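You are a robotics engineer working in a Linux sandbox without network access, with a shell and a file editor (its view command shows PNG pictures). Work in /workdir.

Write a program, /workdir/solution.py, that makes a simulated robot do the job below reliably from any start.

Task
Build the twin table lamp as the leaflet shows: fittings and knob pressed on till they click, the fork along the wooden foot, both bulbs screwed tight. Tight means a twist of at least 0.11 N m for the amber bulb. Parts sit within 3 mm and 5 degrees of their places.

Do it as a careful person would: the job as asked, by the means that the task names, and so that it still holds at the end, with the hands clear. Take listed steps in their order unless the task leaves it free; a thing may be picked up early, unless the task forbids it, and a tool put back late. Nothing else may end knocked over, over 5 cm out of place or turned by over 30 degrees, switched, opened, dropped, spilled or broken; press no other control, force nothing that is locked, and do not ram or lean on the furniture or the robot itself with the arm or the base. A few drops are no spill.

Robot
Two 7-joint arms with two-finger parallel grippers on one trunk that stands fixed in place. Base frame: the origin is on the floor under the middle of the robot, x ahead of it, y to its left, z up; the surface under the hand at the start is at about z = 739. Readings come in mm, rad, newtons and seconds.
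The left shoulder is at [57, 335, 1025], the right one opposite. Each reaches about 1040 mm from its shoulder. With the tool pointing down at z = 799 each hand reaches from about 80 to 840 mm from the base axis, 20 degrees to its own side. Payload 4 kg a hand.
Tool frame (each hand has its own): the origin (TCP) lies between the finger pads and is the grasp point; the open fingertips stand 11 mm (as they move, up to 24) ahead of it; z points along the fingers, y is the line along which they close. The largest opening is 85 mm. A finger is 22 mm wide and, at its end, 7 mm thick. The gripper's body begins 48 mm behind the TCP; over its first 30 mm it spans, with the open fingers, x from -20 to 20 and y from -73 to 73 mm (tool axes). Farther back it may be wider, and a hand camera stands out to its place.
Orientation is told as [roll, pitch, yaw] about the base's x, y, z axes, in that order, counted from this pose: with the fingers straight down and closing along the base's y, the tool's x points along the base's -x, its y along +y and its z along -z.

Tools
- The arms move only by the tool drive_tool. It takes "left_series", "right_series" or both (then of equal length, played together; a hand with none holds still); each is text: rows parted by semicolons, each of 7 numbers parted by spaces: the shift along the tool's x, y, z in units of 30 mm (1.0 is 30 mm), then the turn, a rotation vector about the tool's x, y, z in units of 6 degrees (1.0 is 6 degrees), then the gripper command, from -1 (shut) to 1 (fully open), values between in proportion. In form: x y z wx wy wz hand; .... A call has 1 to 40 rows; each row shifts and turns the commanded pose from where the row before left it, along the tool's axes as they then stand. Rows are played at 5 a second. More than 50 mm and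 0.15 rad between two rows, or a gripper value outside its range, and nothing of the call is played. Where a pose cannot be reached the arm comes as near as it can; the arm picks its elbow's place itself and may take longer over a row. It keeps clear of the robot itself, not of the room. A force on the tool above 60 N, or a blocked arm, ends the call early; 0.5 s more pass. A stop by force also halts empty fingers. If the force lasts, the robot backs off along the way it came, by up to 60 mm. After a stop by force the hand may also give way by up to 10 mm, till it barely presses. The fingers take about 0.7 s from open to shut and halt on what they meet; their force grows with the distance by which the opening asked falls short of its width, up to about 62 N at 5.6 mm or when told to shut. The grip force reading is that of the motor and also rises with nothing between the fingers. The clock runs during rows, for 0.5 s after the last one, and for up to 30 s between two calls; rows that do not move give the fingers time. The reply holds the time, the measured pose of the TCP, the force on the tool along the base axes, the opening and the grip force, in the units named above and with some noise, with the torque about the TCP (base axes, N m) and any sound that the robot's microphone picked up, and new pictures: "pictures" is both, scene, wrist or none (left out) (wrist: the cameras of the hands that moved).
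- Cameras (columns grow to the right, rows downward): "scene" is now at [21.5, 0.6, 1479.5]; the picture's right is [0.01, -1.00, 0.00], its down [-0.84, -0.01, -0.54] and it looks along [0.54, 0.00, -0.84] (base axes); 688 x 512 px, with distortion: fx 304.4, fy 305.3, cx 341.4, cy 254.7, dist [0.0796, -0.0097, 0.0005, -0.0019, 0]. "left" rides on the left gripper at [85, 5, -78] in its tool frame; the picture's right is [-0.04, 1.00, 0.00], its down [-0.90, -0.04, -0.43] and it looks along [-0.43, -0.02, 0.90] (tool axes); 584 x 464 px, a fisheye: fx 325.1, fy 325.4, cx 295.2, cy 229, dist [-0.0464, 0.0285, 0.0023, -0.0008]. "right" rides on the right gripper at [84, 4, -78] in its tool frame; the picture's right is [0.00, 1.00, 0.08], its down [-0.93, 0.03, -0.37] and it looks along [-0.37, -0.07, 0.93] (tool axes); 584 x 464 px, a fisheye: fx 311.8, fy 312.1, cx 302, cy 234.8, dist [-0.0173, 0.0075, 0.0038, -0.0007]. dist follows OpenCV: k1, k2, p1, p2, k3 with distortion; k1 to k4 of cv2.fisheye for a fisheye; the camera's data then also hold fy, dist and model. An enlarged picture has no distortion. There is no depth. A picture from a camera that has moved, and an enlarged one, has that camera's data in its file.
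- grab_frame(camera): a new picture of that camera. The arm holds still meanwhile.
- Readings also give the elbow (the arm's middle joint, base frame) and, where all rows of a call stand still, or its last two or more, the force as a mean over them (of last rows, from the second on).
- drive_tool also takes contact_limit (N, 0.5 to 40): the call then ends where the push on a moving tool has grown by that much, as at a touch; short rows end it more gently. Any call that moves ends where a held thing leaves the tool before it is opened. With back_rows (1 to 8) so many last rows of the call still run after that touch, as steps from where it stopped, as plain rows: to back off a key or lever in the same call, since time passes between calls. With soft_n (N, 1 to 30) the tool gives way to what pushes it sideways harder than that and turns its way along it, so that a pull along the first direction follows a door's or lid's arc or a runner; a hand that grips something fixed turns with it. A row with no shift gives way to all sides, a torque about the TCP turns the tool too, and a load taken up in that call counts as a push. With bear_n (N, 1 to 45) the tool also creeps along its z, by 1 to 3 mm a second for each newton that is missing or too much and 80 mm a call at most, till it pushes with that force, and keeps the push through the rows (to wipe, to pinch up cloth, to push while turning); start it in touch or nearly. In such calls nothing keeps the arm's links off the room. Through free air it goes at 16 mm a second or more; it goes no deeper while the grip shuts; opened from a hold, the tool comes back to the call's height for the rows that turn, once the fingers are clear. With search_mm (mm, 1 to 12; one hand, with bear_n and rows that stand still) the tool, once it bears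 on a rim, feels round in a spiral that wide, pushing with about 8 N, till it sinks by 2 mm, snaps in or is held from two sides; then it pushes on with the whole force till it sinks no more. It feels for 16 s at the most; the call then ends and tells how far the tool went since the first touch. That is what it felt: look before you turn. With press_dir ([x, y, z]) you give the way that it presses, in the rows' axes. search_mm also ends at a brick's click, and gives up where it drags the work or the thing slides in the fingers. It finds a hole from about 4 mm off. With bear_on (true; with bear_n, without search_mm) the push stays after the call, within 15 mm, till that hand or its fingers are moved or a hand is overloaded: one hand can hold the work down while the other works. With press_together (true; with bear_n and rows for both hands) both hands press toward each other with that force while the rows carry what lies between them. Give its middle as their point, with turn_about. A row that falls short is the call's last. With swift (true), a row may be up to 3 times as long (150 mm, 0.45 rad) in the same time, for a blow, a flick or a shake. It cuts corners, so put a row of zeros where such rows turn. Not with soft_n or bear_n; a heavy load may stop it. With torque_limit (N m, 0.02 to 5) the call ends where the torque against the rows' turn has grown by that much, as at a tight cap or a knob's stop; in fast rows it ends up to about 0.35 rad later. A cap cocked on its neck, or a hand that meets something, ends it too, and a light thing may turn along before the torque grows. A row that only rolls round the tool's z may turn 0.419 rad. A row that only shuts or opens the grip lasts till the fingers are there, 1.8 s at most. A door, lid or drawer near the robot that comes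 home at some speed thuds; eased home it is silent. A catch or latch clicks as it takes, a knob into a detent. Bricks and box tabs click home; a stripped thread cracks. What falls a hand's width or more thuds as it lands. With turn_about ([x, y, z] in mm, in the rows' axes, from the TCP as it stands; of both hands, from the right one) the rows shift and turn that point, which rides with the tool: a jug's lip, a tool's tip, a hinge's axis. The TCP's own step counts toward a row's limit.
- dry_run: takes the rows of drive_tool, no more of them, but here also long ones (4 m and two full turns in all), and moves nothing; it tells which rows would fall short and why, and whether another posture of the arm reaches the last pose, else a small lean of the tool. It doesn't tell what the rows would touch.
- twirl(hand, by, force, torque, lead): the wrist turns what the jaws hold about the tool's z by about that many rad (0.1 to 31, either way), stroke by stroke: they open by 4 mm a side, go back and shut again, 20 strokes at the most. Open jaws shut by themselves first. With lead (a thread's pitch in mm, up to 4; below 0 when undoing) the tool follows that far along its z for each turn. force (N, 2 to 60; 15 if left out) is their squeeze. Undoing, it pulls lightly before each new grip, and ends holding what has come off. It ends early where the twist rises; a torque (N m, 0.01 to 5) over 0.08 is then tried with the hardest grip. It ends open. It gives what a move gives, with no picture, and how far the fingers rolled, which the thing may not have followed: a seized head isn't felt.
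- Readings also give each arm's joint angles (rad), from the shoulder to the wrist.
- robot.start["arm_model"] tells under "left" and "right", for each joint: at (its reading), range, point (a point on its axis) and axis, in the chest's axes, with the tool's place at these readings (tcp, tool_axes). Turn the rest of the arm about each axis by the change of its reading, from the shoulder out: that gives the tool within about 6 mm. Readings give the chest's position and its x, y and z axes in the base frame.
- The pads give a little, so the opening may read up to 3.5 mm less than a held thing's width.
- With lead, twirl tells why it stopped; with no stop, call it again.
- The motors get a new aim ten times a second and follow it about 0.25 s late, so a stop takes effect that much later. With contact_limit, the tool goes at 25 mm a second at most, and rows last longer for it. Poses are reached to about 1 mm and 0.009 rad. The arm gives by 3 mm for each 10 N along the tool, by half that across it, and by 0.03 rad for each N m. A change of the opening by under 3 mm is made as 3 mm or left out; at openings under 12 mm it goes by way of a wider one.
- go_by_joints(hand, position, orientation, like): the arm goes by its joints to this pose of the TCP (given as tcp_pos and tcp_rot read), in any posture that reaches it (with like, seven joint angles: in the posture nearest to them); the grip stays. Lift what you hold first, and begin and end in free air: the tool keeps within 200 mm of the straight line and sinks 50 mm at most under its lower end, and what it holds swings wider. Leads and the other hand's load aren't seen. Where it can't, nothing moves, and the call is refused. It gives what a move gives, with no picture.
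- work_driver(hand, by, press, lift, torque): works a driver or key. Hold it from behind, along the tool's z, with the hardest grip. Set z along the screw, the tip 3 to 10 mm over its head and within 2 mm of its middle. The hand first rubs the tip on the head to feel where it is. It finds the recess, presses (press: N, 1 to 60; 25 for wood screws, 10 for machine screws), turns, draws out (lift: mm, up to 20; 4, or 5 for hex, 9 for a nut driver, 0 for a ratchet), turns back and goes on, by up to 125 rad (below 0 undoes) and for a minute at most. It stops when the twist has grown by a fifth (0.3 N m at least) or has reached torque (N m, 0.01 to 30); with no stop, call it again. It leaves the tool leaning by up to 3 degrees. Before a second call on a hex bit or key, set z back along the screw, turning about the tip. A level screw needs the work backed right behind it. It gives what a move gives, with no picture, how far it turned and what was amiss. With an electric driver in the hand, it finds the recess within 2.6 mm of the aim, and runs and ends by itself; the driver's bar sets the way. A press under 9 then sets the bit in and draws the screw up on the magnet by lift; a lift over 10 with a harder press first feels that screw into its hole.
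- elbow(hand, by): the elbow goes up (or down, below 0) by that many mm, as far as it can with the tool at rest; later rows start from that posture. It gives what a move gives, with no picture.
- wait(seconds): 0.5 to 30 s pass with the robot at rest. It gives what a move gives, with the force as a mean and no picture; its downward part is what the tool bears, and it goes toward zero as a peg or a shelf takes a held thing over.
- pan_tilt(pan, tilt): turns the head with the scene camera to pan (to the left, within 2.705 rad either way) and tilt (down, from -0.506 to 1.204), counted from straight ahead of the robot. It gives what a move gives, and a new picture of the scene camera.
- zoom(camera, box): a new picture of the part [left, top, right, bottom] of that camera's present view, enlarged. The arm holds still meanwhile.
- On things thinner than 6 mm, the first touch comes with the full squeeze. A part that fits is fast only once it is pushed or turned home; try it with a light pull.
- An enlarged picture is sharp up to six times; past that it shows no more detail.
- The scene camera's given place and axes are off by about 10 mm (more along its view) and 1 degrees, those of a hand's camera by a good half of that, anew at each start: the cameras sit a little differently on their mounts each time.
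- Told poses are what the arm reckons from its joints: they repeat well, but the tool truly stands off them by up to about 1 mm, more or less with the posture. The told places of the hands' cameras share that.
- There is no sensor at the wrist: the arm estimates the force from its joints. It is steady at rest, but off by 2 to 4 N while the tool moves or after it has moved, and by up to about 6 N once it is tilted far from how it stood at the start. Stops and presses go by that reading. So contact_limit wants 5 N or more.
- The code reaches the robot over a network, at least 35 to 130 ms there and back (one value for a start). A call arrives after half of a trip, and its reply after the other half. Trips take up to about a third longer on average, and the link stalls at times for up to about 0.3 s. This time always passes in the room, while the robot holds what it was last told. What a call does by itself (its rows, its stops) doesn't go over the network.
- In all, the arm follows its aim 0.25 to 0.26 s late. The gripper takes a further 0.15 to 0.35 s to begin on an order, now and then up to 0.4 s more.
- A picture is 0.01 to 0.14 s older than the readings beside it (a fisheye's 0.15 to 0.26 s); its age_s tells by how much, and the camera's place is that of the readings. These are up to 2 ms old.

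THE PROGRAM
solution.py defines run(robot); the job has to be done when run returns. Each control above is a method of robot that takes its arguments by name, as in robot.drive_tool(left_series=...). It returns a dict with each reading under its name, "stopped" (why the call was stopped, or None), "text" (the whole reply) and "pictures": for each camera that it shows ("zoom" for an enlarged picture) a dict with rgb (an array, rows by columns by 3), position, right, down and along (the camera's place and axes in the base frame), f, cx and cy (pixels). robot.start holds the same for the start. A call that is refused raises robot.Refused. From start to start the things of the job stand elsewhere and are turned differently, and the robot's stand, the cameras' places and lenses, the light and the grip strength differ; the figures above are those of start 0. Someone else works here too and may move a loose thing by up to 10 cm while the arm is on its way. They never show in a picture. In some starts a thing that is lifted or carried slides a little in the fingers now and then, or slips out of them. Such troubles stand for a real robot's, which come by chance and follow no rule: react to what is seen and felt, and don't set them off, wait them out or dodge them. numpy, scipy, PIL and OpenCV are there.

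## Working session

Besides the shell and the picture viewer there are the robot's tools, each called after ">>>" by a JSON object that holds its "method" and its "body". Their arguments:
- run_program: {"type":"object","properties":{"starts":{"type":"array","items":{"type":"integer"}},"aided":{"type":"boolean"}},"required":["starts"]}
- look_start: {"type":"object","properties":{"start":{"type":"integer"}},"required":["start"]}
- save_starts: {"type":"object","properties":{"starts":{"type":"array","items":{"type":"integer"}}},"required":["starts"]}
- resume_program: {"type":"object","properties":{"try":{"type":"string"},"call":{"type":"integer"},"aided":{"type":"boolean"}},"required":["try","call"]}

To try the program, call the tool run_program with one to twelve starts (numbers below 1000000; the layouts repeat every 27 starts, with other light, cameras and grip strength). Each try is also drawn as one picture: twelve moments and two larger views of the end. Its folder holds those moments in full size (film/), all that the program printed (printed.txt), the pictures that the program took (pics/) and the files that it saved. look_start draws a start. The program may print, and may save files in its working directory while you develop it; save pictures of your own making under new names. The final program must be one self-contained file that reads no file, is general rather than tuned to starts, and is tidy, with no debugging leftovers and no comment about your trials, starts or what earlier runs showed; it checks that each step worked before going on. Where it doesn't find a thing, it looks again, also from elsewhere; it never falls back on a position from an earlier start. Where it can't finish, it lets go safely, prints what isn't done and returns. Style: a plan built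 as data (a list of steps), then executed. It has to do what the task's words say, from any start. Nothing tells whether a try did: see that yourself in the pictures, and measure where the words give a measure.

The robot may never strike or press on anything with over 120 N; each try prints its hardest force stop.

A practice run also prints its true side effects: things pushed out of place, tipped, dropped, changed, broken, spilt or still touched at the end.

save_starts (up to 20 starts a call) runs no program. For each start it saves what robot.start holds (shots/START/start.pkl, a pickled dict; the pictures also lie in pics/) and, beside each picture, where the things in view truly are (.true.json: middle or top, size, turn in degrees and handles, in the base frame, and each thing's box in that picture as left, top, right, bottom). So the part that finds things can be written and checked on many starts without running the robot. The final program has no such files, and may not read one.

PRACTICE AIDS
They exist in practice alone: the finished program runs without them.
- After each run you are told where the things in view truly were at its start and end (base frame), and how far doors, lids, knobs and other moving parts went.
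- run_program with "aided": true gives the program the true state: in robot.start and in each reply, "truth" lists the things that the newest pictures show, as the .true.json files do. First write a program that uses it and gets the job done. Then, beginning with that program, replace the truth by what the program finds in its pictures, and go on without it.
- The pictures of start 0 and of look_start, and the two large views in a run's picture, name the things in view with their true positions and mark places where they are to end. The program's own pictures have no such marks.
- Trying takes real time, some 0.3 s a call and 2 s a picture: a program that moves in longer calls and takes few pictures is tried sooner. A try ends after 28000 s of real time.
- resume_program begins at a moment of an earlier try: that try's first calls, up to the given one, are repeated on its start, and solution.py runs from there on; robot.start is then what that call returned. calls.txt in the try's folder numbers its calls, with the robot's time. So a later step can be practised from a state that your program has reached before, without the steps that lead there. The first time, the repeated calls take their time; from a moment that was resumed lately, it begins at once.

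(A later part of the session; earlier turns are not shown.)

```bash
cd /workdir && cat src/50_hand.py src/60_robot.py src/65_bench.py
```

```text
# ---------------------------------------------------------------- the hand's shape

WIDEST = 85.0


def fingertip(gap):
    """How far the fingertips stand ahead of the TCP: each finger swings on a 57.5 mm link."""
    return np.sqrt(57.5 ** 2 - (gap / 2 - 5.7) ** 2) - 33.5


def link(side, start, end, width, thickness):
    """A bar of the finger linkage between two (y, z) points of the tool frame."""
    start, end = (np.array([0, side * y, z]) for y, z in (start, end))
    return Box("black", (width, thickness, length(end - start) + thickness),
               shift((start + end) / 2) @ turn(swing(Z, end - start)), thickness / 2.01)


@lru_cache(maxsize=None)
def finger_shape(gap):
    y, z = gap / 2, fingertip(gap)
    crank = np.arcsin(36.8 / 57.5) - np.arcsin((y - 5.7) / 57.5) - 0.117
    knuckle = (30.6 + 31.7 * np.cos(crank), -83.5 + 31.7 * np.sin(crank))
    return Shape(*(solid for side in (-1, 1) for solid in (
        Box("black", (22, 7.5, 38), shift([0, side * (y + 3.75), z - 19])),
        Box("black", (16, 8, 38), shift([0, side * (y + 10), z - 24]), 2),
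        link(side, (y + 7.5, z - 44), (y + 25.5, z - 51), 20, 12),
        link(side, (y + 7.5, z - 44.5), (13.2, -77.5), 39, 12),
        link(side, (y + 25.5, z - 51), knuckle, 27, 12),
        link(side, (30.6, -83.5), knuckle, 22, 14))))


PALM = Shape(
    Box("black", (30, 46, 30), shift([0, 0, -63]), 3),
    Box("black", (40, 76, 40), shift([0, 0, -85]), 5),
    rod("black", 39, -150, -98),
    Box("black", (36, 36, 36), shift([88, 0, -94]) @ turn(Y * -0.44), 3),
    Box("black", (50, 16, 26), shift([58, 0, -113]), 3),
    Box("black", (26, 36, 44), shift([-42, 0, -101]), 3),
    Box("pale", (50, 96, 40), shift([58, 0, -153]), 5),
    rod("pale", 44, -260, -150),
    rod("pale", 65, -370, -260))


@lru_cache(maxsize=None)
def hand_points(gap):
    """Points all over the hand; the palm and wrist are taken a little larger than they are."""
    points, normals, _ = PALM.skin(14)
    return np.vstack([finger_shape(gap).skin(9)[0], points + 4 * normals])


# ---------------------------------------------------------------- the robot

DOWN = np.diag([-1.0, 1.0, -1.0, 1.0])


class Trouble(Exception):
    """A step did not go as it should."""


def tool_pose(position, yaw, lean=(0, 0)):
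    return shift(position) @ turn([lean[0], lean[1], 0]) @ turn(Z * yaw) @ DOWN


def zoom_box(picture, rays):
    """The box, in a camera's plain picture, that holds the rays (given in the camera's axes)."""
    matrix = np.array([[picture["f"], 0, picture["cx"]], [0, picture.get("fy", picture["f"]), picture["cy"]], [0, 0, 1]])
    project = cv2.fisheye.projectPoints if picture.get("model") == "fisheye" else cv2.projectPoints
    bending = np.array(picture.get("dist", np.zeros(4)), float)
    pixels = project(np.array(rays, float)[:, None], np.zeros(3), np.zeros(3), matrix, bending)[0][:, 0]
    size = np.array(picture["rgb"].shape[1::-1])
    low = np.clip(pixels.min(0), 0, size - 40)
    return [round(float(v)) for v in (*low, *np.clip(pixels.max(0), low + 40, size))]


def cone(direction, spread):
    """Four rays that stand off a direction (in a camera's axes) by an angle."""
    direction = unit(direction)
    return [direction + sign * np.tan(spread) * unit(np.cross(direction, axis)) for axis in (X, Y) for sign in (-1, 1)]


class Arm:
    """One arm with its gripper and its camera."""

    def __init__(self, rig, hand):
        self.rig, self.hand, self.side = rig, hand, 1 if hand == "left" else -1
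        start = rig.robot.start
        model = start["arm_model"][hand]
        shoulder, elbow, wrist = np.array(model["point"])[[1, 3, 5]]
        self.shoulder = np.array(start["chest position"]) + shoulder @ np.array(start["chest axes"])
        self.upper, self.fore, self.last = length(elbow - shoulder), length(wrist - elbow), length(model["tcp"] - wrist)
        self.lens, self.plain = Lens(), start["pictures"][hand]
        self.told_mount = inverse(self.pose) @ told_pose(self.plain)
        self.reach = self.upper + self.fore - 8
        self.parking = tool_pose([300, self.side * 480, 1060], self.side * 0.9 * np.pi)
        self.asked_gap, self.hold = WIDEST, None

    def reading(self, name):
        return np.array(self.rig.readings[f"{self.hand}_{name}"], float)

    @property
    def pose(self):
        axes = Rotation.from_euler("xyz", self.reading("tcp_rot")).as_matrix()
        return frame(*axes.T, self.reading("tcp_pos")) @ DOWN

    @property
    def position(self):
        return self.reading("tcp_pos")

    @property
    def gap(self):
        return float(self.reading("finger_gap"))

    @property
    def mount(self):
        """The camera's true pose in the tool frame."""
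        return self.told_mount @ self.lens.fix

    def wrist(self, pose):
        return pose[:3, 3] - self.last * pose[:3, 2]

    def easy_yaw(self, pose):
        """The yaw at which the last joint is in the middle of its range."""
        return heading(self.wrist(pose) - self.shoulder) + self.side * np.pi

    def coordinates(self, pose):
        """Position, yaw and lean of a pose, with the yaw on the branch that the last joint can take."""
        lean, middle = swing(-Z, pose[:3, 2]), self.easy_yaw(pose)
        return np.array([*pose[:3, 3], middle + wrap(heading(-(turn(-lean) @ pose)[:3, 0]) - middle), *lean[:2]])

    def reaches(self, pose):
        """Whether the wrist is in reach and clear of the trunk and the other arm."""
        wrist = self.wrist(pose)
        return 290 < length(wrist - self.shoulder) < self.reach and wrist[0] > 220 and self.side * wrist[1] > -230

    def strain(self, pose):
        """How awkward a pose is: 0 if it is easy, infinite if the joints cannot take it."""
        if not self.reaches(pose):
            return np.inf
        span = self.wrist(pose) - self.shoulder
        far, out = length(span), unit(span)
        along = (self.upper ** 2 - self.fore ** 2 + far ** 2) / (2 * far)
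        forearm = unit(span - out * along - unit(Z - out * out[2]) * np.sqrt(self.upper ** 2 - along ** 2))
        inward = np.cross(forearm, pose[:3, 2]) @ unit(np.cross(Z, out))
        roll = abs(self.coordinates(pose)[3] - self.easy_yaw(pose))
        if roll > 2.6 or angle(forearm, pose[:3, 2]) > 1.95:
            return np.inf
        return max(0, far - self.reach + 50) / 25 + max(0, roll - 1.8) + 0.1 * roll + 4 * max(0, 0.4 - inward)

    def raised(self, pose, height):
        """The pose at another height, drawn toward the shoulder as far as the arm's length demands."""
        pose = shift(Z * (height - pose[2, 3])) @ pose
        span = self.wrist(pose) - self.shoulder
        excess = length(span[:2]) - np.sqrt(max((self.reach - 12) ** 2 - span[2] ** 2, 0))
        return shift(-unit(span * [1, 1, 0]) * max(excess, 0)) @ pose

    def line(self, start, end, step, swivel, eased=False):
        """Poses from start (left out) to end, at most step and swivel apart."""
        a, b = self.coordinates(start), self.coordinates(end)
        if length(rotation_vector(inverse(start) @ end)) < 0.1:
            b[3] = a[3] + wrap(b[3] - a[3])
        span = max(length((b - a)[:3]) / step, (abs(b - a)[3] + length((b - a)[4:])) / swivel, 1e-3)
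        count = int(np.ceil(span)) + (2 if eased and span > 0.3 else 0)
        pace = np.minimum(np.minimum(np.arange(1, count + 1), np.arange(count, 0, -1)), 3 if eased else 1)
        return [tool_pose(c[:3], c[3], c[4:]) for c in a + np.outer(np.cumsum(pace) / pace.sum(), b - a)]

    def path(self, waypoints, step, swivel, eased=False):
        return [pose for a, b in zip(waypoints, waypoints[1:]) for pose in self.line(a, b, step, swivel, eased)]

    def series(self, poses):
        """The rows that take the tool from where it is through the poses."""
        steps = [inverse(a) @ b for a, b in zip([self.pose, *poses], poses)]
        grip = np.clip(2 * self.asked_gap / WIDEST - 1, -1, 1)
        rows = [[*step[:3, 3] / 30, *np.degrees(rotation_vector(step)) / 6, grip] for step in steps]
        return {f"{self.hand}_series": "; ".join(" ".join(f"{v:.5f}" for v in row) for row in rows)}

    def can_follow(self, waypoints):
        try:
            reply = self.rig.call("dry_run", **self.series(self.path([self.pose, *waypoints], 300, 0.7)))
        except Trouble:
            return False
        return "fall short" not in reply["text"]

    def drive(self, poses, **options):
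        reply = self.rig.call("drive_tool", **self.series(poses), **options)
        if self.hold and ("left the tool" in (reply["stopped"] or "") or self.gap < self.hold.width / 2):
            kind, self.hold = self.hold.part.kind, None
            raise Trouble(f"the {kind} slipped out of the fingers")
        return reply

    def go(self, *waypoints, step=40):
        """Moves through free air, in straight lines through the waypoints."""
        poses = self.path([self.pose, *waypoints], step, 0.125, True) + [waypoints[-1]]
        for chunk in np.array_split(np.array(poses), (len(poses) + 39) // 40):
            stopped = self.drive(list(chunk))["stopped"]
            off = inverse(self.pose) @ chunk[-1]
            if stopped or length(off[:3, 3]) > 9 or length(rotation_vector(off)) > 0.024:
                raise Trouble(f"the {self.hand} arm stopped short: {stopped or 'out of reach'}")

    def feel(self, pose, limit=8):
        """Moves slowly to the pose; tells whether a touch ended the move."""
        return bool(self.drive(self.line(self.pose, pose, 3, 0.03, True)[:40], contact_limit=limit)["stopped"])

    def bear(self, force, **options):
        """Pushes straight down."""
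        self.drive([self.pose] * 6, bear_n=force, press_dir=(-self.pose[2, :3]).tolist(), **options)

    def settle(self, pose):
        """Takes out what a move has left over."""
        for _ in range(2):
            off = pose[:3, 3] - self.position
            if length(off) > 1.0:
                self.go(shift(off - 0.3 * unit(off)) @ self.pose)

    def unwind(self):
        """Rolls the last joint away from the end of its range."""
        joint = self.reading("joint angles")[6]
        by = self.side * (np.clip(joint, -1.8, 1.8) - joint)
        if abs(by) > 0.05:
            self.drive([self.pose @ turn(Z * roll) for roll in spaced(0, by, 0.14)[1:]])

    def open_to(self, gap):
        self.asked_gap, self.hold = min(gap, WIDEST), None
        self.drive([self.pose] * 3)

    def look(self, point, radius):
        """An enlarged picture of a ball about the point."""
        direction = apply(inverse(self.pose @ self.mount), point)
        return self.picture(cone(direction, np.arctan(radius / length(direction))))

    def look_wide(self):
        return self.picture(cone(Z - 0.05 * Y, 0.72))

    def picture(self, rays):
        reply = self.rig.call("zoom", camera=self.hand, box=zoom_box(self.plain, rays))
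        return View(reply["pictures"]["zoom"], self.lens, [(finger_shape(round(self.gap)), self.pose)])


class Rig:
    """The robot, with its newest readings and the number of clicks that it has heard."""

    def __init__(self, robot):
        self.robot, self.readings = robot, dict(robot.start)
        self.clicks = 0
        self.arms = [Arm(self, "left"), Arm(self, "right")]

    def call(self, name, **arguments):
        try:
            reply = getattr(self.robot, name)(**arguments)
        except self.robot.Refused as refusal:
            raise Trouble(f"{name} was refused: {refusal}") from refusal
        self.readings.update(reply)
        self.clicks += bool(re.search(r"heard:.*(snap|click)", reply["text"]))
        return reply


# ---------------------------------------------------------------- what is known of the table

@dataclass(eq=False)
class Part:
    kind: str
    shape: Shape
    pose: np.ndarray

    @property
    def middle(self):
        return apply(self.pose, self.shape.middle)

    @property
    def tilt(self):
        return np.degrees(angle(self.pose[:3, 2], Z))

    @property
    def has_heading(self):
        """Whether a turn about the vertical changes its looks."""
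        return self.kind in ("foot", "fork") or 5 < self.tilt < 175

    def locate(self, views, screens, span=6.0, rise=0.3):
        """Its pose by new pictures, near the known one, and the merit of that."""
        guesses = swivelled(self.shape, self.pose, Z, (0, -0.1, 0.1) if self.has_heading else (0,))
        return locate(self.shape, guesses, views, freedom(4, 4, rise, 0, 0, 0.2 * self.has_heading), screens, span)


class Bench:
    """The lamp as far as it is built, the loose parts, and a map of everything else."""

    def __init__(self, foot, scale):
        self.table, self.scale = foot[2, 3], scale
        self.shapes = {kind: shape.scaled(scale) for kind, shape in SHAPES.items()}
        self.lamp = {"foot": Part("foot", self.shapes["foot"], foot)}
        self.loose = []
        self.clutter = self.corner = None

    def things(self, *without):
        return [(part.shape, part.pose) for part in [*self.lamp.values(), *self.loose] if part not in without]

    def seat(self, step, owner=None):
        """Where the step's part belongs, given the pose of the part that takes it."""
        return (self.lamp[step.onto].pose if owner is None else owner) @ shift(np.array(step.seat) * self.scale)

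    def in_seat(self, step, seat, views):
        """The pose of a part that stands in the seat, home or not, and the merit of that."""
        guesses = [shift(Z * rise) @ seat for rise in spaced(0, min(step.depth, 20), 4)]
        moves = freedom(1, 1, 3, 0.05, 0.05, 0.1 * (step.kind == "fork"))
        return locate(self.shapes[step.kind], guesses, views, moves, self.things(self.lamp.get(step.name)), 3)

    def follow_fork(self, views):
        """Finds how the fork, with all that it carries, is turned on the stem; returns the merit."""
        fork = self.lamp["fork"]
        carried = [part for part in self.lamp.values() if part.pose[2, 3] >= fork.pose[2, 3]]
        crown = joined((part.shape, inverse(fork.pose) @ part.pose) for part in carried)
        guesses = [fork.pose @ turn(Z * by) for by in spaced(-0.6, 0.6, 0.06)]
        pose, merit = locate(crown, guesses, views, freedom(3, 3, 1, 0, 0, 0.1), span=9)
        if merit > CREDIBLE:
            self.move(carried, pose @ inverse(fork.pose))
        return merit

    @staticmethod
    def move(parts, motion):
        for part in parts:
            part.pose = motion @ part.pose

    def update(self, volume, step):
        """Takes stock anew; the step is the one that is under way."""
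        foot = self.lamp["foot"]
        pose, merit = foot.locate(volume.views_of(foot.middle + 20 * Z), self.things(foot, *self.loose))
        if merit < 0.5:
            pose, merit = best_of([(pose, merit), volume.find("foot", foot.shape, [])])
        if merit < CREDIBLE:
            raise Trouble("the foot is not to be seen")
        self.move(self.lamp.values(), pose @ inverse(foot.pose))
        if "fork" in self.lamp:
            self.follow_fork(volume.views_of(self.lamp["fork"].middle))
        if step.onto:
            seat = self.seat(step)
            pose, merit = self.in_seat(step, seat, volume.views_of(apply(seat, self.shapes[step.kind].middle)))
            self.lamp.pop(step.name, None)
            if merit > CREDIBLE:
                self.lamp[step.name] = Part(step.kind, self.shapes[step.kind], pose)
        self.find_loose(volume)
        self.map_clutter(volume)

    def find_loose(self, volume):
        self.loose = []
        wanted = [step.kind for step in PLAN if step.onto and step.name not in self.lamp]
        for kind in sorted(wanted, key=list(REST_TILTS).index):
            shape = self.shapes[kind]
            pose, merit = volume.find(kind, shape, self.things())
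            if merit > CREDIBLE:
                above = shape.lowest(pose) - self.table
                self.loose.append(Part(kind, shape, shift(-Z * above * (above < 5)) @ pose))

    def map_clutter(self, volume):
        """Maps how far each place is from whatever is no part of the lamp."""
        heights, self.corner = volume.heights(), volume.corner
        for part in [*self.lamp.values(), *self.loose]:
            cells = np.round((apply(part.pose, part.shape.skin(3)[0]) - self.corner)[:, 1::-1] / Volume.CELL)
            outside = cv2.fillConvexPoly(np.ones(heights.shape, np.uint8), cv2.convexHull(cells.astype(np.int32)), 0)
            ground = max(part.shape.lowest(part.pose) - self.table - 2, 0)
            margin = 45 if ground > 5 and part in self.loose and part.kind != "fork" else 8
            under = ndimage.distance_transform_edt(outside) * Volume.CELL < margin
            heights[under] = np.minimum(heights[under], ground)
        free = (np.arange(64) + 0.5) * Volume.CELL > np.minimum(heights, 285)[..., None]
        self.clutter = (ndimage.distance_transform_edt(free).astype(np.float32) - 0.5) * Volume.CELL

    def clutter_distance(self, points):
        return ndimage.map_coordinates(self.clutter, ((points - self.corner) / Volume.CELL).T, order=1, mode="nearest")

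    def free_spots(self, part):
        """Roomy places on the table within easy reach of both arms, best first."""
        spots = grid(spaced(320, 620, 15), spaced(-300, 300, 15), [self.table + 10])
        room = np.min([self.clutter_distance(spots),
                       *(shape.distance(apply(inverse(pose), spots)) for shape, pose in self.things(part))], 0)
        worth = np.minimum(room - part.shape.radius, 80) - length(spots[:, :2] - [420, 0]) / 8
        worth[room < part.shape.radius + 10] = -np.inf
        for _ in range(3):
            if np.isfinite(worth.max()):
                best = spots[worth.argmax()]
                worth[length(spots - best) < 120] = -np.inf
                yield best

    def resting_poses(self, part, tilt):
        """Poses in which the part could be put down at that tilt."""
        poses = [shift(spot) @ turn(Z * yaw) @ turn(X * np.radians(way)) @ shift(-part.shape.middle)
                 for spot in self.free_spots(part) for yaw in ROUND[::2] for way in {tilt, -tilt}]
        return [shift(Z * (self.table - part.shape.lowest(pose))) @ pose for pose in poses]
```

```bash
cd /workdir && cat src/70_planner.py
```

```text
# ---------------------------------------------------------------- choosing grips and ways

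@dataclass(frozen=True)
class Grip:
    """A zone on a part's axis where the fingers can pinch it."""
    width: float
    floor: float          # the fingertips reach down to this height on the part
    heights: tuple        # the pinch point lies between these
    skew: float = 0.1     # how far the closing line may point along the axis
    across: bool = False  # the fingers must close along the part's y
    cost: float = 0.0


GRIPS = {
    "knob": [Grip(28, 4.5, (9, 16))],
    "stem": [Grip(19.8, 56, (60, 75))],
    "fork": [Grip(27.5, 24, (30, 44), across=True), Grip(20, 50.5, (57, 62), cost=2.5), Grip(27.5, 0, (7, 7), cost=3)],
    "cap": [Grip(27, 4, (8, 15))],
    "holder": [Grip(28, 28, (36, 45)), Grip(20, 0, (1, 1), cost=3)],
    "bulb": [Grip(36, 40, (40, 40), skew=0.5)],
    "shade": [Grip(56, 48, (50, 66))],
}
PAD_DEPTH, PAD_HALF_WIDTH = 8.5, 11.0  # the pinch point lies this far from a pad's end and from its sides
LIFT, HOVER = 32.0, 62.0


@dataclass(eq=False)
class Hold:
    part: Part
    held: np.ndarray  # the part's pose in the tool frame
    width: float

    @property
    def opening(self):
        return round(self.width + 12)

    def tool(self, pose):
        """The tool's pose that puts the part at this pose."""
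        return pose @ inverse(self.held)


@dataclass
class Way:
    """How an arm takes a part up, and where it can then put it."""
    cost: float
    arm: Arm
    hold: Hold
    pick: np.ndarray
    place: np.ndarray = None


def by_cost(ways):
    return sorted((way for way in ways if np.isfinite(way.cost)), key=lambda way: way.cost)


def backed(tool, by):
    return tool @ shift(-Z * by)


def hover(arm, tool):
    """The pose from which the tool comes in, and to which it goes back."""
    return arm.raised(backed(tool, HOVER), backed(tool, HOVER)[2, 3])


class Planner:
    """Weighs poses and paths against the arms' reach and the things on the table."""

    def __init__(self, rig, bench):
        self.rig, self.bench = rig, bench

    def clearances(self, arm, cloud, poses, without):
        """How near points that ride on the tool come to the table, the clutter, the other hand and each part."""
        points = np.vstack([apply(pose, cloud) for pose in poses])
        gaps = [points[:, 2].min() - self.bench.table, self.bench.clutter_distance(points).min()]
        hands = [(PALM, other.parking) for other in self.rig.arms if other is not arm]
        for shape, pose in hands + self.bench.things(without):
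            near = points[length(points - apply(pose, shape.middle)) < shape.radius + 30]
            gaps.append(shape.distance(apply(inverse(pose), near)).min() if len(near) else 30)
        return np.array(gaps)

    def cost(self, arm, hold, tool, lift):
        """How bad it is to close or open the fingers at this pose, with the part going straight up or down by lift."""
        poses = [tool, backed(tool, LIFT), shift(Z * lift) @ tool, hover(arm, tool)]
        strain = max(arm.strain(pose) for pose in poses)
        if np.isinf(strain):
            return strain
        table, *gaps = self.clearances(arm, hand_points(hold.opening), poses, hold.part)
        if min(table, *gaps) < 0:
            return np.inf
        return strain + sum((max(0, 15 - gap) / 10) ** 2 + 2 * max(0, 4 - gap) for gap in gaps)

    def holds(self, part):
        """All ways in which fingers that close level can pinch the part, as (cost, hold, tool pose)."""
        scale, axis, ground = self.bench.scale, part.pose[:3, 2], part.shape.lowest(part.pose)
        for grip, yaw, lean in itertools.product(GRIPS[part.kind], ROUND, np.radians(np.arange(-60, 61, 7.5))):
            closing = ring(np.array(heading(part.pose[:3, 0]) + yaw))
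            if abs(closing @ axis) > grip.skew or grip.across and abs(closing @ part.pose[:3, 1]) < 0.99:
                continue
            ahead = apply(turn(closing * lean), -Z)
            side = np.cross(closing, ahead)
            height = grip.floor * scale - PAD_DEPTH * (ahead @ axis) + PAD_HALF_WIDTH * abs(side @ axis)
            pinch = apply(part.pose, Z * np.clip(height, *np.multiply(grip.heights, scale)))
            pinch[2] = max(pinch[2], ground + 3 + PAD_DEPTH * np.cos(lean) + PAD_HALF_WIDTH * abs(np.sin(lean)))
            tool = backed(frame(side, closing, ahead, pinch), fingertip(grip.width * scale) - PAD_DEPTH)
            pose = part.pose if part.has_heading else part.pose @ turn(Z * yaw * np.sign(axis[2]))
            yield grip.cost + abs(lean) + 2 * lean ** 2 + 3 * abs(closing @ axis), \
                Hold(part, inverse(tool) @ pose, grip.width * scale), tool

    def picks(self, part):
        ways = []
        for cost, hold, tool in self.holds(part):
            if part.shape.distance(apply(inverse(hold.held), hand_points(hold.opening))).min() > 0.8:
                ways += [Way(cost + self.cost(arm, hold, tool, LIFT), arm, hold, tool) for arm in self.rig.arms]
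        return by_cost(ways)

    def placings(self, way, goals, lift, most_lean):
        """The way, carried on to each of the part's goal poses that suits it, best first."""
        arm, hold, ways = way.arm, way.hold, []
        end_on = max(0, 0.9 - angle(apply(inverse(hold.held), arm.mount[:3, 3]) - hold.part.shape.middle, Z))
        for tool in map(hold.tool, goals):
            lean = angle(tool[:3, 2], -Z)
            if lean < most_lean:
                cost = 2 * lean + 2 * lean ** 2 + end_on * (10 if hold.part.kind == "bulb" else 1)
                ways.append(Way(way.cost + cost + self.cost(arm, hold, tool, lift), arm, hold, way.pick, tool))
        return by_cost(ways)

    def transfer(self, picks, goals, lift, most_lean):
        """The best way from one of the picks to one of the goals that the robot can follow, or None."""
        ways = []
        for pick in picks:
            if len(ways) > 8 and pick.cost > ways[8].cost:
                break
            ways = by_cost(ways + self.placings(pick, goals, lift, most_lean)[:2])
        for way in ways[:20]:
            arm, lifted, above = way.arm, shift(Z * LIFT) @ way.pick, shift(Z * lift) @ way.place
            there = self.route(arm, arm.pose, hover(arm, way.pick), None)
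            onward = there and self.route(arm, lifted, above, way.hold)
            if onward and arm.can_follow([*there, way.pick, lifted, *onward, way.place]):
                return way
        return None

    def cloud(self, hold):
        """Points on the hand and on what it holds."""
        if hold is None:
            return hand_points(WIDEST)
        return np.vstack([hand_points(round(hold.width)), apply(hold.held, hold.part.shape.skin(5)[0])])

    def is_roomy(self, arm, pose):
        return self.clearances(arm, self.cloud(None), [pose], None).min() > 25

    def route(self, arm, start, end, hold):
        """Waypoints from start to end, over the loose things and clear of the lamp; None if there are none."""
        cloud, load = self.cloud(hold), hold and hold.part
        needed = np.minimum(self.clearances(arm, cloud, [start, end], load), 23) - 3
        for floor in self.bench.table + np.arange(115, 330, 35):
            rises = [(pose, floor - apply(pose, cloud)[:, 2].min()) for pose in (start, end)]
            waypoints = [arm.raised(pose, pose[2, 3] + rise) for pose, rise in rises if rise > 5] + [end]
            poses = arm.path([start, *waypoints], 15, 0.12)
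            if all(map(arm.reaches, poses[2:])) and (self.clearances(arm, cloud, poses, load) > needed).all():
                return waypoints
        return None

    def vantage(self, arm, above, mouth):
        """A pose near the given one from which the camera sees the mouth of a seat past the held part."""
        hold, rim = arm.hold, mouth + 14 * ring(ROUND)
        options = [(above, -np.inf)]
        for share, rise in itertools.product((0.25, 0.5, 0.75, 1), (0, 20, 50, 90)):
            pose = shift(share * (mouth - (above @ arm.mount)[:3, 3]) * [1, 1, 0]) @ above
            pose = arm.raised(pose, pose[2, 3] + rise)
            camera = pose @ arm.mount
            ray, back = mouth - camera[:3, 3], inverse(pose @ hold.held)
            line = arm.line(above, pose, 10, 1)
            if (np.isfinite(arm.strain(pose)) and angle(ray, camera[:3, 2]) < 0.5
                    and self.clearances(arm, self.cloud(hold), line, hold.part).min() > 6):
                hidden = hold.part.shape.hides(apply(back, rim), apply(back, camera[:3, 3])).mean()
                options.append((pose, -2 * hidden - angle(ray, -Z) - abs(rise - 20) / 200))
        return best_of(options)[0]
```

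```bash
cd /workdir && cat src/80_builder.py; cat exp/dbg.py
```

```text
# ---------------------------------------------------------------- doing the steps

TABLE_GUESS = 739.0
STATIONS = [(410, 320, 0.3), (570, 330, 0.4), (720, 320, 0.45), (720, 80, 0.45), (570, 90, 0.4), (410, 80, 0.3)]
CIRCUIT = [(2.4, 0, 0), (1.2, 0.1, 0.45), (1.2, 0.1, -0.4), (0, 0.45, 0), (-1.2, 0.1, 0.4), (-1.2, 0.1, -0.45),
           (-2.4, 0.15, 0)]
ATTEMPTS = 6
GLOBE = 40.0  # the height of the middle of a bulb's globe


class Builder:
    """Looks, takes the parts and fits them."""

    def __init__(self, robot):
        self.rig = Rig(robot)
        self.bench = self.planner = None

    # ---- moving and looking

    def travel(self, arm, pose):
        """Takes an arm to the pose through free air, with the other one parked."""
        for other in self.rig.arms:
            if other is not arm:
                self.park(other)
        self.move(arm, pose)

    def park(self, arm):
        if length(arm.position - arm.parking[:3, 3]) > 15:
            self.move(arm, arm.parking)

    def move(self, arm, pose):
        waypoints = self.planner.route(arm, arm.pose, pose, arm.hold) if self.planner else [pose]
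        if not waypoints:
            raise Trouble(f"the {arm.hand} arm has no clear way")
        arm.go(*waypoints, step=30 if arm.hold else 45)

    def tour(self, arm, poses):
        """Wide pictures from as many of the poses as the arm can get to."""
        arm.asked_gap, views = WIDEST, []
        for pose in poses:
            if not self.planner or np.isfinite(arm.strain(pose)) and self.planner.is_roomy(arm, pose):
                self.travel(arm, pose)
                views.append(arm.look_wide())
        return views

    def look_over_table(self, outward):
        return [view for arm in self.rig.arms for view in self.tour(arm, [
            tool_pose([x, arm.side * (y + outward), TABLE_GUESS + 300], arm.side * np.pi, (0, -lean))
            for x, y, lean in STATIONS])]

    def look_round(self, arm, point, distance):
        """Pictures of a point from all sides: the circuit lists the hand's roll and its outward and sideways lean."""
        bearing = heading(point - arm.shoulder)
        out, sideways = ring(bearing + np.array([0, np.pi / 2]))
        turns = [tool_pose([0, 0, 0], bearing + np.pi + roll, out * aside - sideways * ahead) for roll, ahead, aside in CIRCUIT]
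        poses = [shift(point - apply(turned @ arm.mount, Z * distance)) @ turned for turned in turns]
        return self.tour(arm, [arm.raised(pose, max(pose[2, 3], TABLE_GUESS + 155)) for pose in poses])

    def get_bearings(self, outward):
        """Finds the foot, calibrates both hand cameras on it, and takes stock."""
        views, shape = self.look_over_table(outward), SHAPES["foot"].scaled(0.97)
        learn_table_colour(views, TABLE_GUESS)
        rough, merit = rough_foot(shape, Volume(views, TABLE_GUESS))
        if merit < CREDIBLE:
            raise Trouble("the foot is not to be seen")
        for arm in self.rig.arms[::-1]:
            views += self.look_round(arm, apply(rough, shape.middle), 260)
            arm.go(arm.raised(arm.pose, TABLE_GUESS + 260))
        found = calibrate(shape, rough, views)
        if found is None:
            raise Trouble("the pictures of the foot disagree")
        bench = Bench(found[0], 0.97 * found[1])
        bench.update(Volume(views, bench.table), PLAN[0])
        self.bench, self.planner = bench, Planner(self.rig, bench)

    def take_stock(self, step, outward):
        views = self.look_over_table(outward)
        for arm in self.rig.arms[::-1]:
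            views += self.look_round(arm, np.array([560, arm.side * (100 + outward), self.bench.table]), 380)
        self.bench.update(Volume(views, self.bench.table), step)

    def sight(self, arm, part):
        """Measures a part's pose from near by."""
        view = arm.look(part.middle, part.shape.radius + 12)
        pose, merit = part.locate([view], self.bench.things(part), rise=1.5 if part.kind == "fork" else 0.3)
        if merit < CREDIBLE:
            raise Trouble(f"the {part.kind} is not where it was")
        part.pose = pose

    def sight_load(self, arm):
        """Measures how the part sits in the fingers; returns how far that is from what was thought."""
        hold, tool = arm.hold, arm.pose
        shape, thought = hold.part.shape, tool @ hold.held
        view = arm.look(apply(thought, shape.middle), shape.radius + 10)
        plane = [unit(np.cross(apply(thought, shape.middle) - view.eye, tool[:3, 1])), 0.2 * tool[:3, 1]]
        moves = freedom(1.5, 1, 1.5, 0.01, 0.04, 0.03 * (hold.part.kind == "fork"), axes=tool)
        pose, merit = locate(shape, [thought], [view], moves, span=4, plane=plane)
        if merit < 0.55:
            pinch = apply(tool, Z * (fingertip(hold.width) - PAD_DEPTH))
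            guesses = [shift(-Z * sunk) @ turn(tool[:3, 1] * by, pinch) @ thought
                       for sunk in (0, 4, 8) for by in spaced(-0.4, 0.4, 0.08)]
            pose, merit = best_of([(pose, merit), locate(shape, guesses, [view], 2 * moves, span=8, plane=plane)])
        if merit < CREDIBLE:
            raise Trouble(f"the {hold.part.kind} does not show in the fingers as it should")
        hold.held = inverse(tool) @ pose
        return length(pose[:3, 3] - thought[:3, 3])

    def sight_seat(self, arm, step, views):
        """Adds a picture of the step's seat to the views; returns the seat's pose by all of them."""
        owner = self.bench.lamp[step.onto]
        views.append(arm.look(self.mouth(step), 40))
        if arm.hold:
            views[-1].screens.append((arm.hold.part.shape, arm.pose @ arm.hold.held))
        screens = self.bench.things(owner, *self.bench.loose)
        pose, merit = locate(owner.shape, [owner.pose], views, freedom(4, 4, 0.7, 0, 0, 0), screens, span=8)
        if merit < CREDIBLE:
            raise Trouble(f"the {step.onto} is not where it was")
        return self.bench.seat(step, pose)

    def mouth(self, step):
        return self.bench.seat(step)[:3, 3] + Z * min(step.depth, 15)

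    # ---- taking and putting down

    def take(self, way):
        """Closes the fingers on a part."""
        arm, hold, part = way.arm, way.hold, way.hold.part
        part.pose, arm.asked_gap = way.pick @ hold.held, hold.opening
        self.travel(arm, hover(arm, way.pick))
        self.sight(arm, part)
        arm.go(backed(hold.tool(part.pose), LIFT))
        self.sight(arm, part)
        if arm.feel(hold.tool(part.pose)):
            raise Trouble(f"the fingers met something on their way to the {part.kind}")
        arm.settle(hold.tool(part.pose))
        hold.held = inverse(arm.pose) @ part.pose
        arm.open_to(0)
        if abs(arm.gap - hold.width) > 4:
            arm.open_to(hold.opening)
            raise Trouble(f"the fingers did not close on the {part.kind}")
        arm.hold = hold

    def take_up(self, way):
        self.take(way)
        way.arm.go(shift(Z * LIFT) @ way.arm.pose, step=10)
        self.sight_load(way.arm)

    def let_go(self, arm):
        arm.open_to(arm.hold.opening)
        self.back_off(arm)

    @staticmethod
    def back_off(arm):
        arm.go(backed(arm.pose, LIFT), hover(arm, arm.pose), step=15)

    def placing(self, arm, goals, lift, most_lean):
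        """The tool's best pose for putting what it holds at one of the goals, or None."""
        for way in self.planner.placings(Way(0, arm, arm.hold, arm.pose), goals, lift, most_lean)[:10]:
            route = self.planner.route(arm, arm.pose, shift(Z * lift) @ way.place, arm.hold)
            if route and arm.can_follow([*route, way.place]):
                return way.place
        return None

    def put_down(self, arm):
        """Puts the held part on a free spot of the table, as near to upright as it goes."""
        part = arm.hold.part
        for tilt in table_tilts(part.kind):
            tool = self.placing(arm, self.bench.resting_poses(part, tilt), LIFT, 1.25)
            if tool is not None:
                goal = tool @ arm.hold.held
                self.travel(arm, shift(Z * LIFT) @ tool)
                arm.feel(shift(-Z * 2) @ tool, limit=5)
                part.pose = goal
                return self.let_go(arm)
        raise Trouble(f"there is no place to put the {part.kind} down")

    def seated_poses(self, step, seat):
        """The poses that the part may have in its seat."""
        if step.kind == "fork":
            return [shift(seat[:3, 3]) @ turn(Z * (heading(self.bench.lamp["foot"].pose[:3, 0]) + yaw)) for yaw in (0, np.pi)]
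        return [shift(seat[:3, 3]) @ turn(Z * yaw) for yaw in ROUND]

    def entry(self, step):
        """The goals of a step, the height from which the part comes down, and how far the tool may lean."""
        return (self.seated_poses(step, self.bench.seat(step)), step.depth * self.bench.scale + 10,
                1.25 if step.kind == "bulb" else 0.6)

    def fetch(self, step):
        """Takes up a part so that it can go into its seat; one that lies badly is put down better first."""
        for _ in range(4):
            parts = [part for part in self.bench.loose if part.kind == step.kind]
            if not parts:
                raise Trouble(f"no {step.kind} is to be seen")
            picks = {part: self.planner.picks(part) for part in parts}
            way = self.planner.transfer(by_cost(sum(picks.values(), [])), *self.entry(step))
            if way:
                self.take_up(way)
                return way.arm
            detours = (self.planner.transfer(picks[part], self.bench.resting_poses(part, tilt), LIFT, 1.2)
                       for tilt in table_tilts(step.kind) for part in parts)
            way = next(filter(None, detours), None)
            if not way:
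                break
            self.take_up(way)
            self.put_down(way.arm)
        raise Trouble(f"no hand can take the {step.kind} to its seat")

    # ---- fitting

    def line_up(self, arm, step):
        """Brings the held part right over the mouth of its seat; returns the seat's measured pose."""
        goals, lift, most_lean = self.entry(step)
        tool = self.placing(arm, goals, lift, most_lean + 0.15)
        if tool is None:
            raise Trouble(f"the {step.kind} cannot get to its seat as it is held")
        self.travel(arm, self.planner.vantage(arm, shift(Z * lift) @ tool, self.mouth(step)))
        self.sight_load(arm)
        views = []
        seat = self.sight_seat(arm, step, views)
        for _ in range(3):
            arm.go(self.over_seat(arm, step, seat, lift), step=20)
            if self.sight_load(arm) < 1.5:
                break
        seat = self.sight_seat(arm, step, views)
        arm.go(self.over_seat(arm, step, seat, lift - 6))
        arm.settle(self.over_seat(arm, step, seat, lift - 6))
        return seat

    def over_seat(self, arm, step, seat, height):
        """The nearest pose of the tool at which the held part stands upright over the seat."""
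        now = arm.pose @ arm.hold.held
        goal = shift(seat[:3, 3] - now[:3, 3]) @ turn(swing(now[:3, 2], Z), now[:3, 3]) @ now
        if step.kind == "fork":
            goal = max(self.seated_poses(step, seat), key=lambda pose: pose[:3, 0] @ now[:3, 0])
        return shift(Z * height) @ arm.hold.tool(goal)

    @staticmethod
    def left_to_go(arm, seat):
        return (arm.pose @ arm.hold.held)[2, 3] - seat[2, 3]

    def enter(self, arm, step, within):
        """Leads the held part into its seat till it is within so many mm of home; returns the seat's pose."""
        for _ in range(3):
            seat = self.line_up(arm, step)
            start = arm.pose
            arm.feel(shift(-Z * (self.left_to_go(arm, seat) + 1.5)) @ start, limit=6)
            if within < self.left_to_go(arm, seat) < 25:
                arm.bear(9, search_mm=4)
                arm.bear(1)
            if self.left_to_go(arm, seat) < within:
                return seat
            arm.go(shift(Z * 6) @ start, step=10)
        raise Trouble(f"the {step.kind} does not go into its seat")

    def leave_in_seat(self, arm, step, seat):
        """Lets the part go; returns how far above home it is then seen to stand."""
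        part = self.bench.lamp[step.name] = arm.hold.part
        self.bench.loose = [other for other in self.bench.loose if other is not part]
        part.pose = shift(Z * max(self.left_to_go(arm, seat), 0)) @ seat
        self.let_go(arm)
        return self.check_seat(arm, step, seat)

    def check_seat(self, arm, step, seat):
        part = self.bench.lamp[step.name]
        pose, merit = self.bench.in_seat(step, seat, [arm.look(part.middle, part.shape.radius + 12)])
        if merit < CREDIBLE:
            raise Trouble(f"the {step.name} does not show in its seat")
        if step.kind == "fork":
            part.pose = shift(seat[:3, 3]) @ turn(Z * heading(pose[:3, 0]))
        return pose[2, 3] - seat[2, 3]

    def press_on(self, step):
        """Presses a part into its seat till it clicks."""
        clicks = self.rig.clicks
        if step.name in self.bench.lamp:
            way = next(iter(self.planner.picks(self.bench.lamp[step.name])), None)
            if not way:
                raise Trouble(f"no hand can take hold of the {step.name} again")
            self.take(way)
            arm, seat = way.arm, self.bench.seat(step)
        else:
            arm = self.fetch(step)
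            seat = self.enter(arm, step, step.depth * self.bench.scale - 2.5)
        for force in (12, 22, 32, 45):
            arm.bear(force)
            if self.rig.clicks > clicks:
                break
        arm.bear(1)
        proud = self.leave_in_seat(arm, step, seat)
        if self.rig.clicks == clicks and proud > 2:
            raise Trouble(f"the {step.name} has not clicked home")

    def set_on(self, step):
        """Sets a shade over its bulb on to the holder."""
        if step.name in self.bench.lamp:
            if self.bench.lamp[step.name].pose[2, 3] - self.bench.seat(step)[2, 3] < 3:
                return
            self.bench.loose.append(self.bench.lamp.pop(step.name))
        arm = self.fetch(step)
        if self.leave_in_seat(arm, step, self.enter(arm, step, 2.5)) > 3:
            raise Trouble(f"the {step.name} does not sit on its holder")

    def screw_in(self, step):
        """Stands a bulb in its socket, takes it from above and turns it tight."""
        if step.name not in self.bench.lamp:
            arm = self.fetch(step)
            self.leave_in_seat(arm, step, self.enter(arm, step, 11 * self.bench.scale))
        bulb = self.bench.lamp[step.name]
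        globe = GLOBE * self.bench.scale
        arm, tool = self.from_above(bulb.pose[:3, 3] + Z * (globe + 10), 52)
        for torque in (0.2, 0.2, 0.14):
            seat = self.sight_seat(arm, step, [])
            proud = np.clip(self.check_seat(arm, step, seat), 0, 9)
            tool = shift(seat[:3, 3] + Z * (proud + globe + 10) - arm.position) @ arm.pose
            arm.go(backed(tool, LIFT))
            if arm.feel(tool):
                raise Trouble("the fingers met something on their way to the bulb")
            arm.settle(tool)
            reply = self.rig.call("twirl", hand=arm.hand, by=20, force=20, torque=torque, lead=2.8)
            self.back_off(arm)
            arm.unwind()
            if "twist" in (reply["stopped"] or "") and self.check_seat(arm, step, seat) < 3:
                bulb.pose = seat
                return
        raise Trouble(f"the {step.name} does not get tight")

    def from_above(self, point, gap, yaws=ROUND):
        """Brings the better placed hand over a point, fingers straight down; returns it and its pose at the point."""
        options = [(arm, tool_pose(point, yaw)) for arm in self.rig.arms for yaw in yaws]
        arm, tool = min(options, key=lambda option: option[0].strain(backed(option[1], LIFT)))
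        if not arm.reaches(backed(tool, LIFT)):
            raise Trouble("the top of the lamp is out of reach")
        arm.asked_gap = gap
        self.travel(arm, hover(arm, tool))
        return arm, tool

    def straighten(self, step):
        """Sees whether the fork still lies along the foot, and swings it back by a shade if not."""
        foot, fork = self.bench.lamp["foot"], self.bench.lamp[step.name]
        for _ in range(4):
            arm = min(self.rig.arms, key=lambda arm: length(arm.shoulder - fork.middle))
            bearing = heading(fork.middle - arm.shoulder)
            turned = tool_pose([0, 0, 0], bearing + np.pi, -0.4 * ring(np.array(bearing + np.pi / 2)))
            arm.asked_gap = WIDEST
            self.travel(arm, shift(fork.middle - apply(turned @ arm.mount, Z * 290)) @ turned)
            views = [arm.look(fork.middle, 170)]
            foot.pose, merit = foot.locate(views, self.bench.things(foot))
            if min(merit, self.bench.follow_fork(views)) < CREDIBLE:
                raise Trouble("the lamp is not where it was")
            twist = wrap(heading(fork.pose[:3, 0]) - heading(foot.pose[:3, 0]), np.pi)
            if abs(twist) < np.radians(1.5):
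                return
            self.swing_fork(fork, -twist)
        raise Trouble("the fork does not stay along the foot")

    def swing_fork(self, fork, by):
        shades = [part for part in self.bench.lamp.values() if part.kind == "shade"]
        shade = min(shades, key=lambda part: min(length(part.middle - arm.shoulder) for arm in self.rig.arms))
        rim = Z * 70 * self.bench.scale
        arm, tool = self.from_above(shade.pose[:3, 3] + rim, 70, heading(fork.pose[:3, 0]) + np.array([0, np.pi]))
        self.take(Way(0, arm, Hold(shade, inverse(tool) @ shade.pose, GRIPS["shade"][0].width * self.bench.scale), tool))
        arm.feel(turn(Z * by, fork.pose[:3, 3]) @ arm.pose, limit=25)
        self.let_go(arm)

    # ---- the whole job

    def clear_hands(self):
        """Puts down whatever is held and takes both hands out of the way."""
        for arm in sorted(self.rig.arms, key=lambda arm: arm.position[2]):
            if arm.hold:
                self.put_down(arm)
            elif self.planner and not self.planner.is_roomy(arm, arm.pose):
                self.back_off(arm)
            self.park(arm)

    def carry_out(self, step):
        """Does a step; after trouble it clears the hands, looks over the table anew and tries again."""
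        for attempt in range(ATTEMPTS):
            outward = (0, 0, 200, -60)[attempt % 4]
            try:
                if attempt:
                    self.clear_hands()
                if not self.bench:
                    self.get_bearings(outward)
                elif attempt:
                    self.take_stock(step, outward)
                getattr(self, step.action)(step)
                return True
            except Trouble as trouble:
                print(f"{step.name}: {trouble}")
        return False


def run(robot):
    builder = Builder(robot)
    for arm in builder.rig.arms:
        arm.unwind()
    undone = list(itertools.dropwhile(builder.carry_out, PLAN))
    try:
        builder.clear_hands()
    except Trouble as trouble:
        print(f"The hands are not clear: {trouble}")
    print("Not done: " + ", ".join(f"{step.action} {step.name}" for step in undone) if undone else "The lamp is built.")


# ================================================================ DEBUG (not part of the final file)
import pickle, sys, time, traceback
from PIL import Image
np.set_printoptions(precision=1,suppress=True,linewidth=200)
_log=open('log.txt','w')
def log(*a): print(re.sub(r' +',' ',' '.join(map(str,a))).replace('[ ','['),file=_log,flush=True)
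_call=Rig.call
_n=[0]
def call(self,name,**kw):
    _n[0]+=1
    r=_call(self,name,**kw)
    h='left' if 'left_series' in kw or kw.get('hand')=='left' or kw.get('camera')=='left' else 'right'
    extra=[l for l in r['text'].split('\n') if not re.match(r'(left_|right_|chest|stopped in|head pan|time:|.*times; it has|(left|right) joints allow)',l)]
    o={k:v for k,v in kw.items() if 'series' not in k and k!='press_dir'}
    A=self.arms[h=='right']
    if name=='zoom':
        p=r['pictures']['zoom'];Image.fromarray(p['rgb']).save(f'v{_n[0]:03d}.png',compress_level=1)
        pickle.dump(dict({k:v for k,v in p.items() if k!='rgb'},camera=kw['camera'],tool=A.pose,gap=A.gap,fix=A.lens.fix,tint=A.lens.table_tint),open(f'v{_n[0]:03d}.pkl','wb'))
    elif name!='dry_run': log(f' #{_n[0]}',name.replace('drive_tool',''),h[0],o or '','t',r['time'],np.array(r[h+'_tcp_pos']),'F',np.array(r[h+'_ft_force']),'gap',r[h+'_finger_gap'],'J',np.array(r[h+'_joint angles'][4:]),round(r[h+'_elbow'][2]),(r['stopped'] or '').split('; the comm')[0].replace('the force on the tool changed by as much as was asked','TOUCH'),extra or '')
    else: log(f' #{_n[0]}',name,h[0],r['text'][:200].replace('\n',' '))
    return r
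Rig.call=call
_pic=Arm.picture
def picture(self,rays):
    v=_pic(self,rays);v.n=_n[0];return v
Arm.picture=picture
_locate=locate;_fits=[];_B=[]
def locate(shape,guesses,views,moves,screens=(),span=6.0,plane=(X,Y)):
    pose,merit=_locate(shape,guesses,views,moves,screens,span,plane)
    f=sys._getframe(1);who=f.f_code.co_name
    if who in('locate','in_seat'): who=f.f_back.f_code.co_name
    if who!='apparent_pose':
        kind=([k for b in _B for k,s in b.shapes.items() if s is shape]+['?'])[0];g=guesses[0] if len(guesses)<8 else guesses[len(guesses)//(6 if who=='sight_load' else 2)]
        d=pose[:3,3]-g[:3,3];rv=np.degrees(rotation_vector(pose@inverse(g)))
        if who=='sight_load': R=f.f_locals['tool'][:3,:3];d=d@R;rv=rv@R
        log('fit',who,kind,[v.n for v in views][:2],'d',d,'rot',rv,f'm {merit:.2f}')
        _fits.append((who,kind,[v.n for v in views],g,pose,merit));pickle.dump((_B[-1].scale,_fits),open('fits.pkl','wb'))
    return pose,merit
_init=Bench.__init__
def init(self,*a): _init(self,*a);_B.append(self);log('bench',self.lamp['foot'].pose[:3,3],round(self.scale,3))
Bench.__init__=init
_find=Volume.find
def find(self,kind,shape,screens):
    p,m=_find(self,kind,shape,screens)
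    log('found',kind,*([] if p is None else [apply(p,shape.middle),round(np.degrees(angle(p[:3,2],Z)))]),f'{m:.2f}');return p,m
Volume.find=find
_mc=Bench.map_clutter
def mc(self,vol):
    _mc(self,vol);pickle.dump(dict(views=[v.n for v in vol.views],fix=[(v.lens.fix,v.lens.table_tint) for v in vol.views],scale=self.scale,table=self.table,heights=(self.clutter<0).sum(2).astype(np.uint8),lamp={k:(p.kind,p.pose) for k,p in self.lamp.items()},loose=[(p.kind,p.pose) for p in self.loose]),open(f'bench{_n[0]:03d}.pkl','wb'))
Bench.map_clutter=mc
_tr=Planner.transfer
def tr(self,picks,*a):
    w=_tr(self,picks,*a)
    log('way',len(picks),*([w.arm.hand,f'cost {w.cost:.1f} width {w.hold.width:.0f} lean',*(round(np.degrees(angle(t[:3,2],-Z))*np.sign(t[2,0]+1e-9)) for t in (w.pick,w.place)),w.pick[:3,3],w.place[:3,3]] if w else [None]));return w
Planner.transfer=tr
_co=Builder.carry_out
def co(self,step):
    log('STEP',step.action,step.name,'call',_n[0],'cpu',round(time.process_time()));return _co(self,step)
Builder.carry_out=co
_ltg=Builder.left_to_go
def ltg(arm,seat):
    d=(arm.pose@arm.hold.held)[:3,3]-seat[:3,3]
    if getattr(ltg,'n',0)!=_n[0]: log('togo',d[2].round(1),'side',(d*[1,1,0])@arm.pose[:3,:2])
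    ltg.n=_n[0];return _ltg(arm,seat)
Builder.left_to_go=staticmethod(ltg)
def _ti(self,*a): Exception.__init__(self,*a);log('TROUBLE',*a)
Trouble.__init__=_ti
_run=run
def run(robot):
    try: _run(robot)
    except Exception: log('CRASH',traceback.format_exc());raise
    log('END cpu',round(time.process_time()))
```

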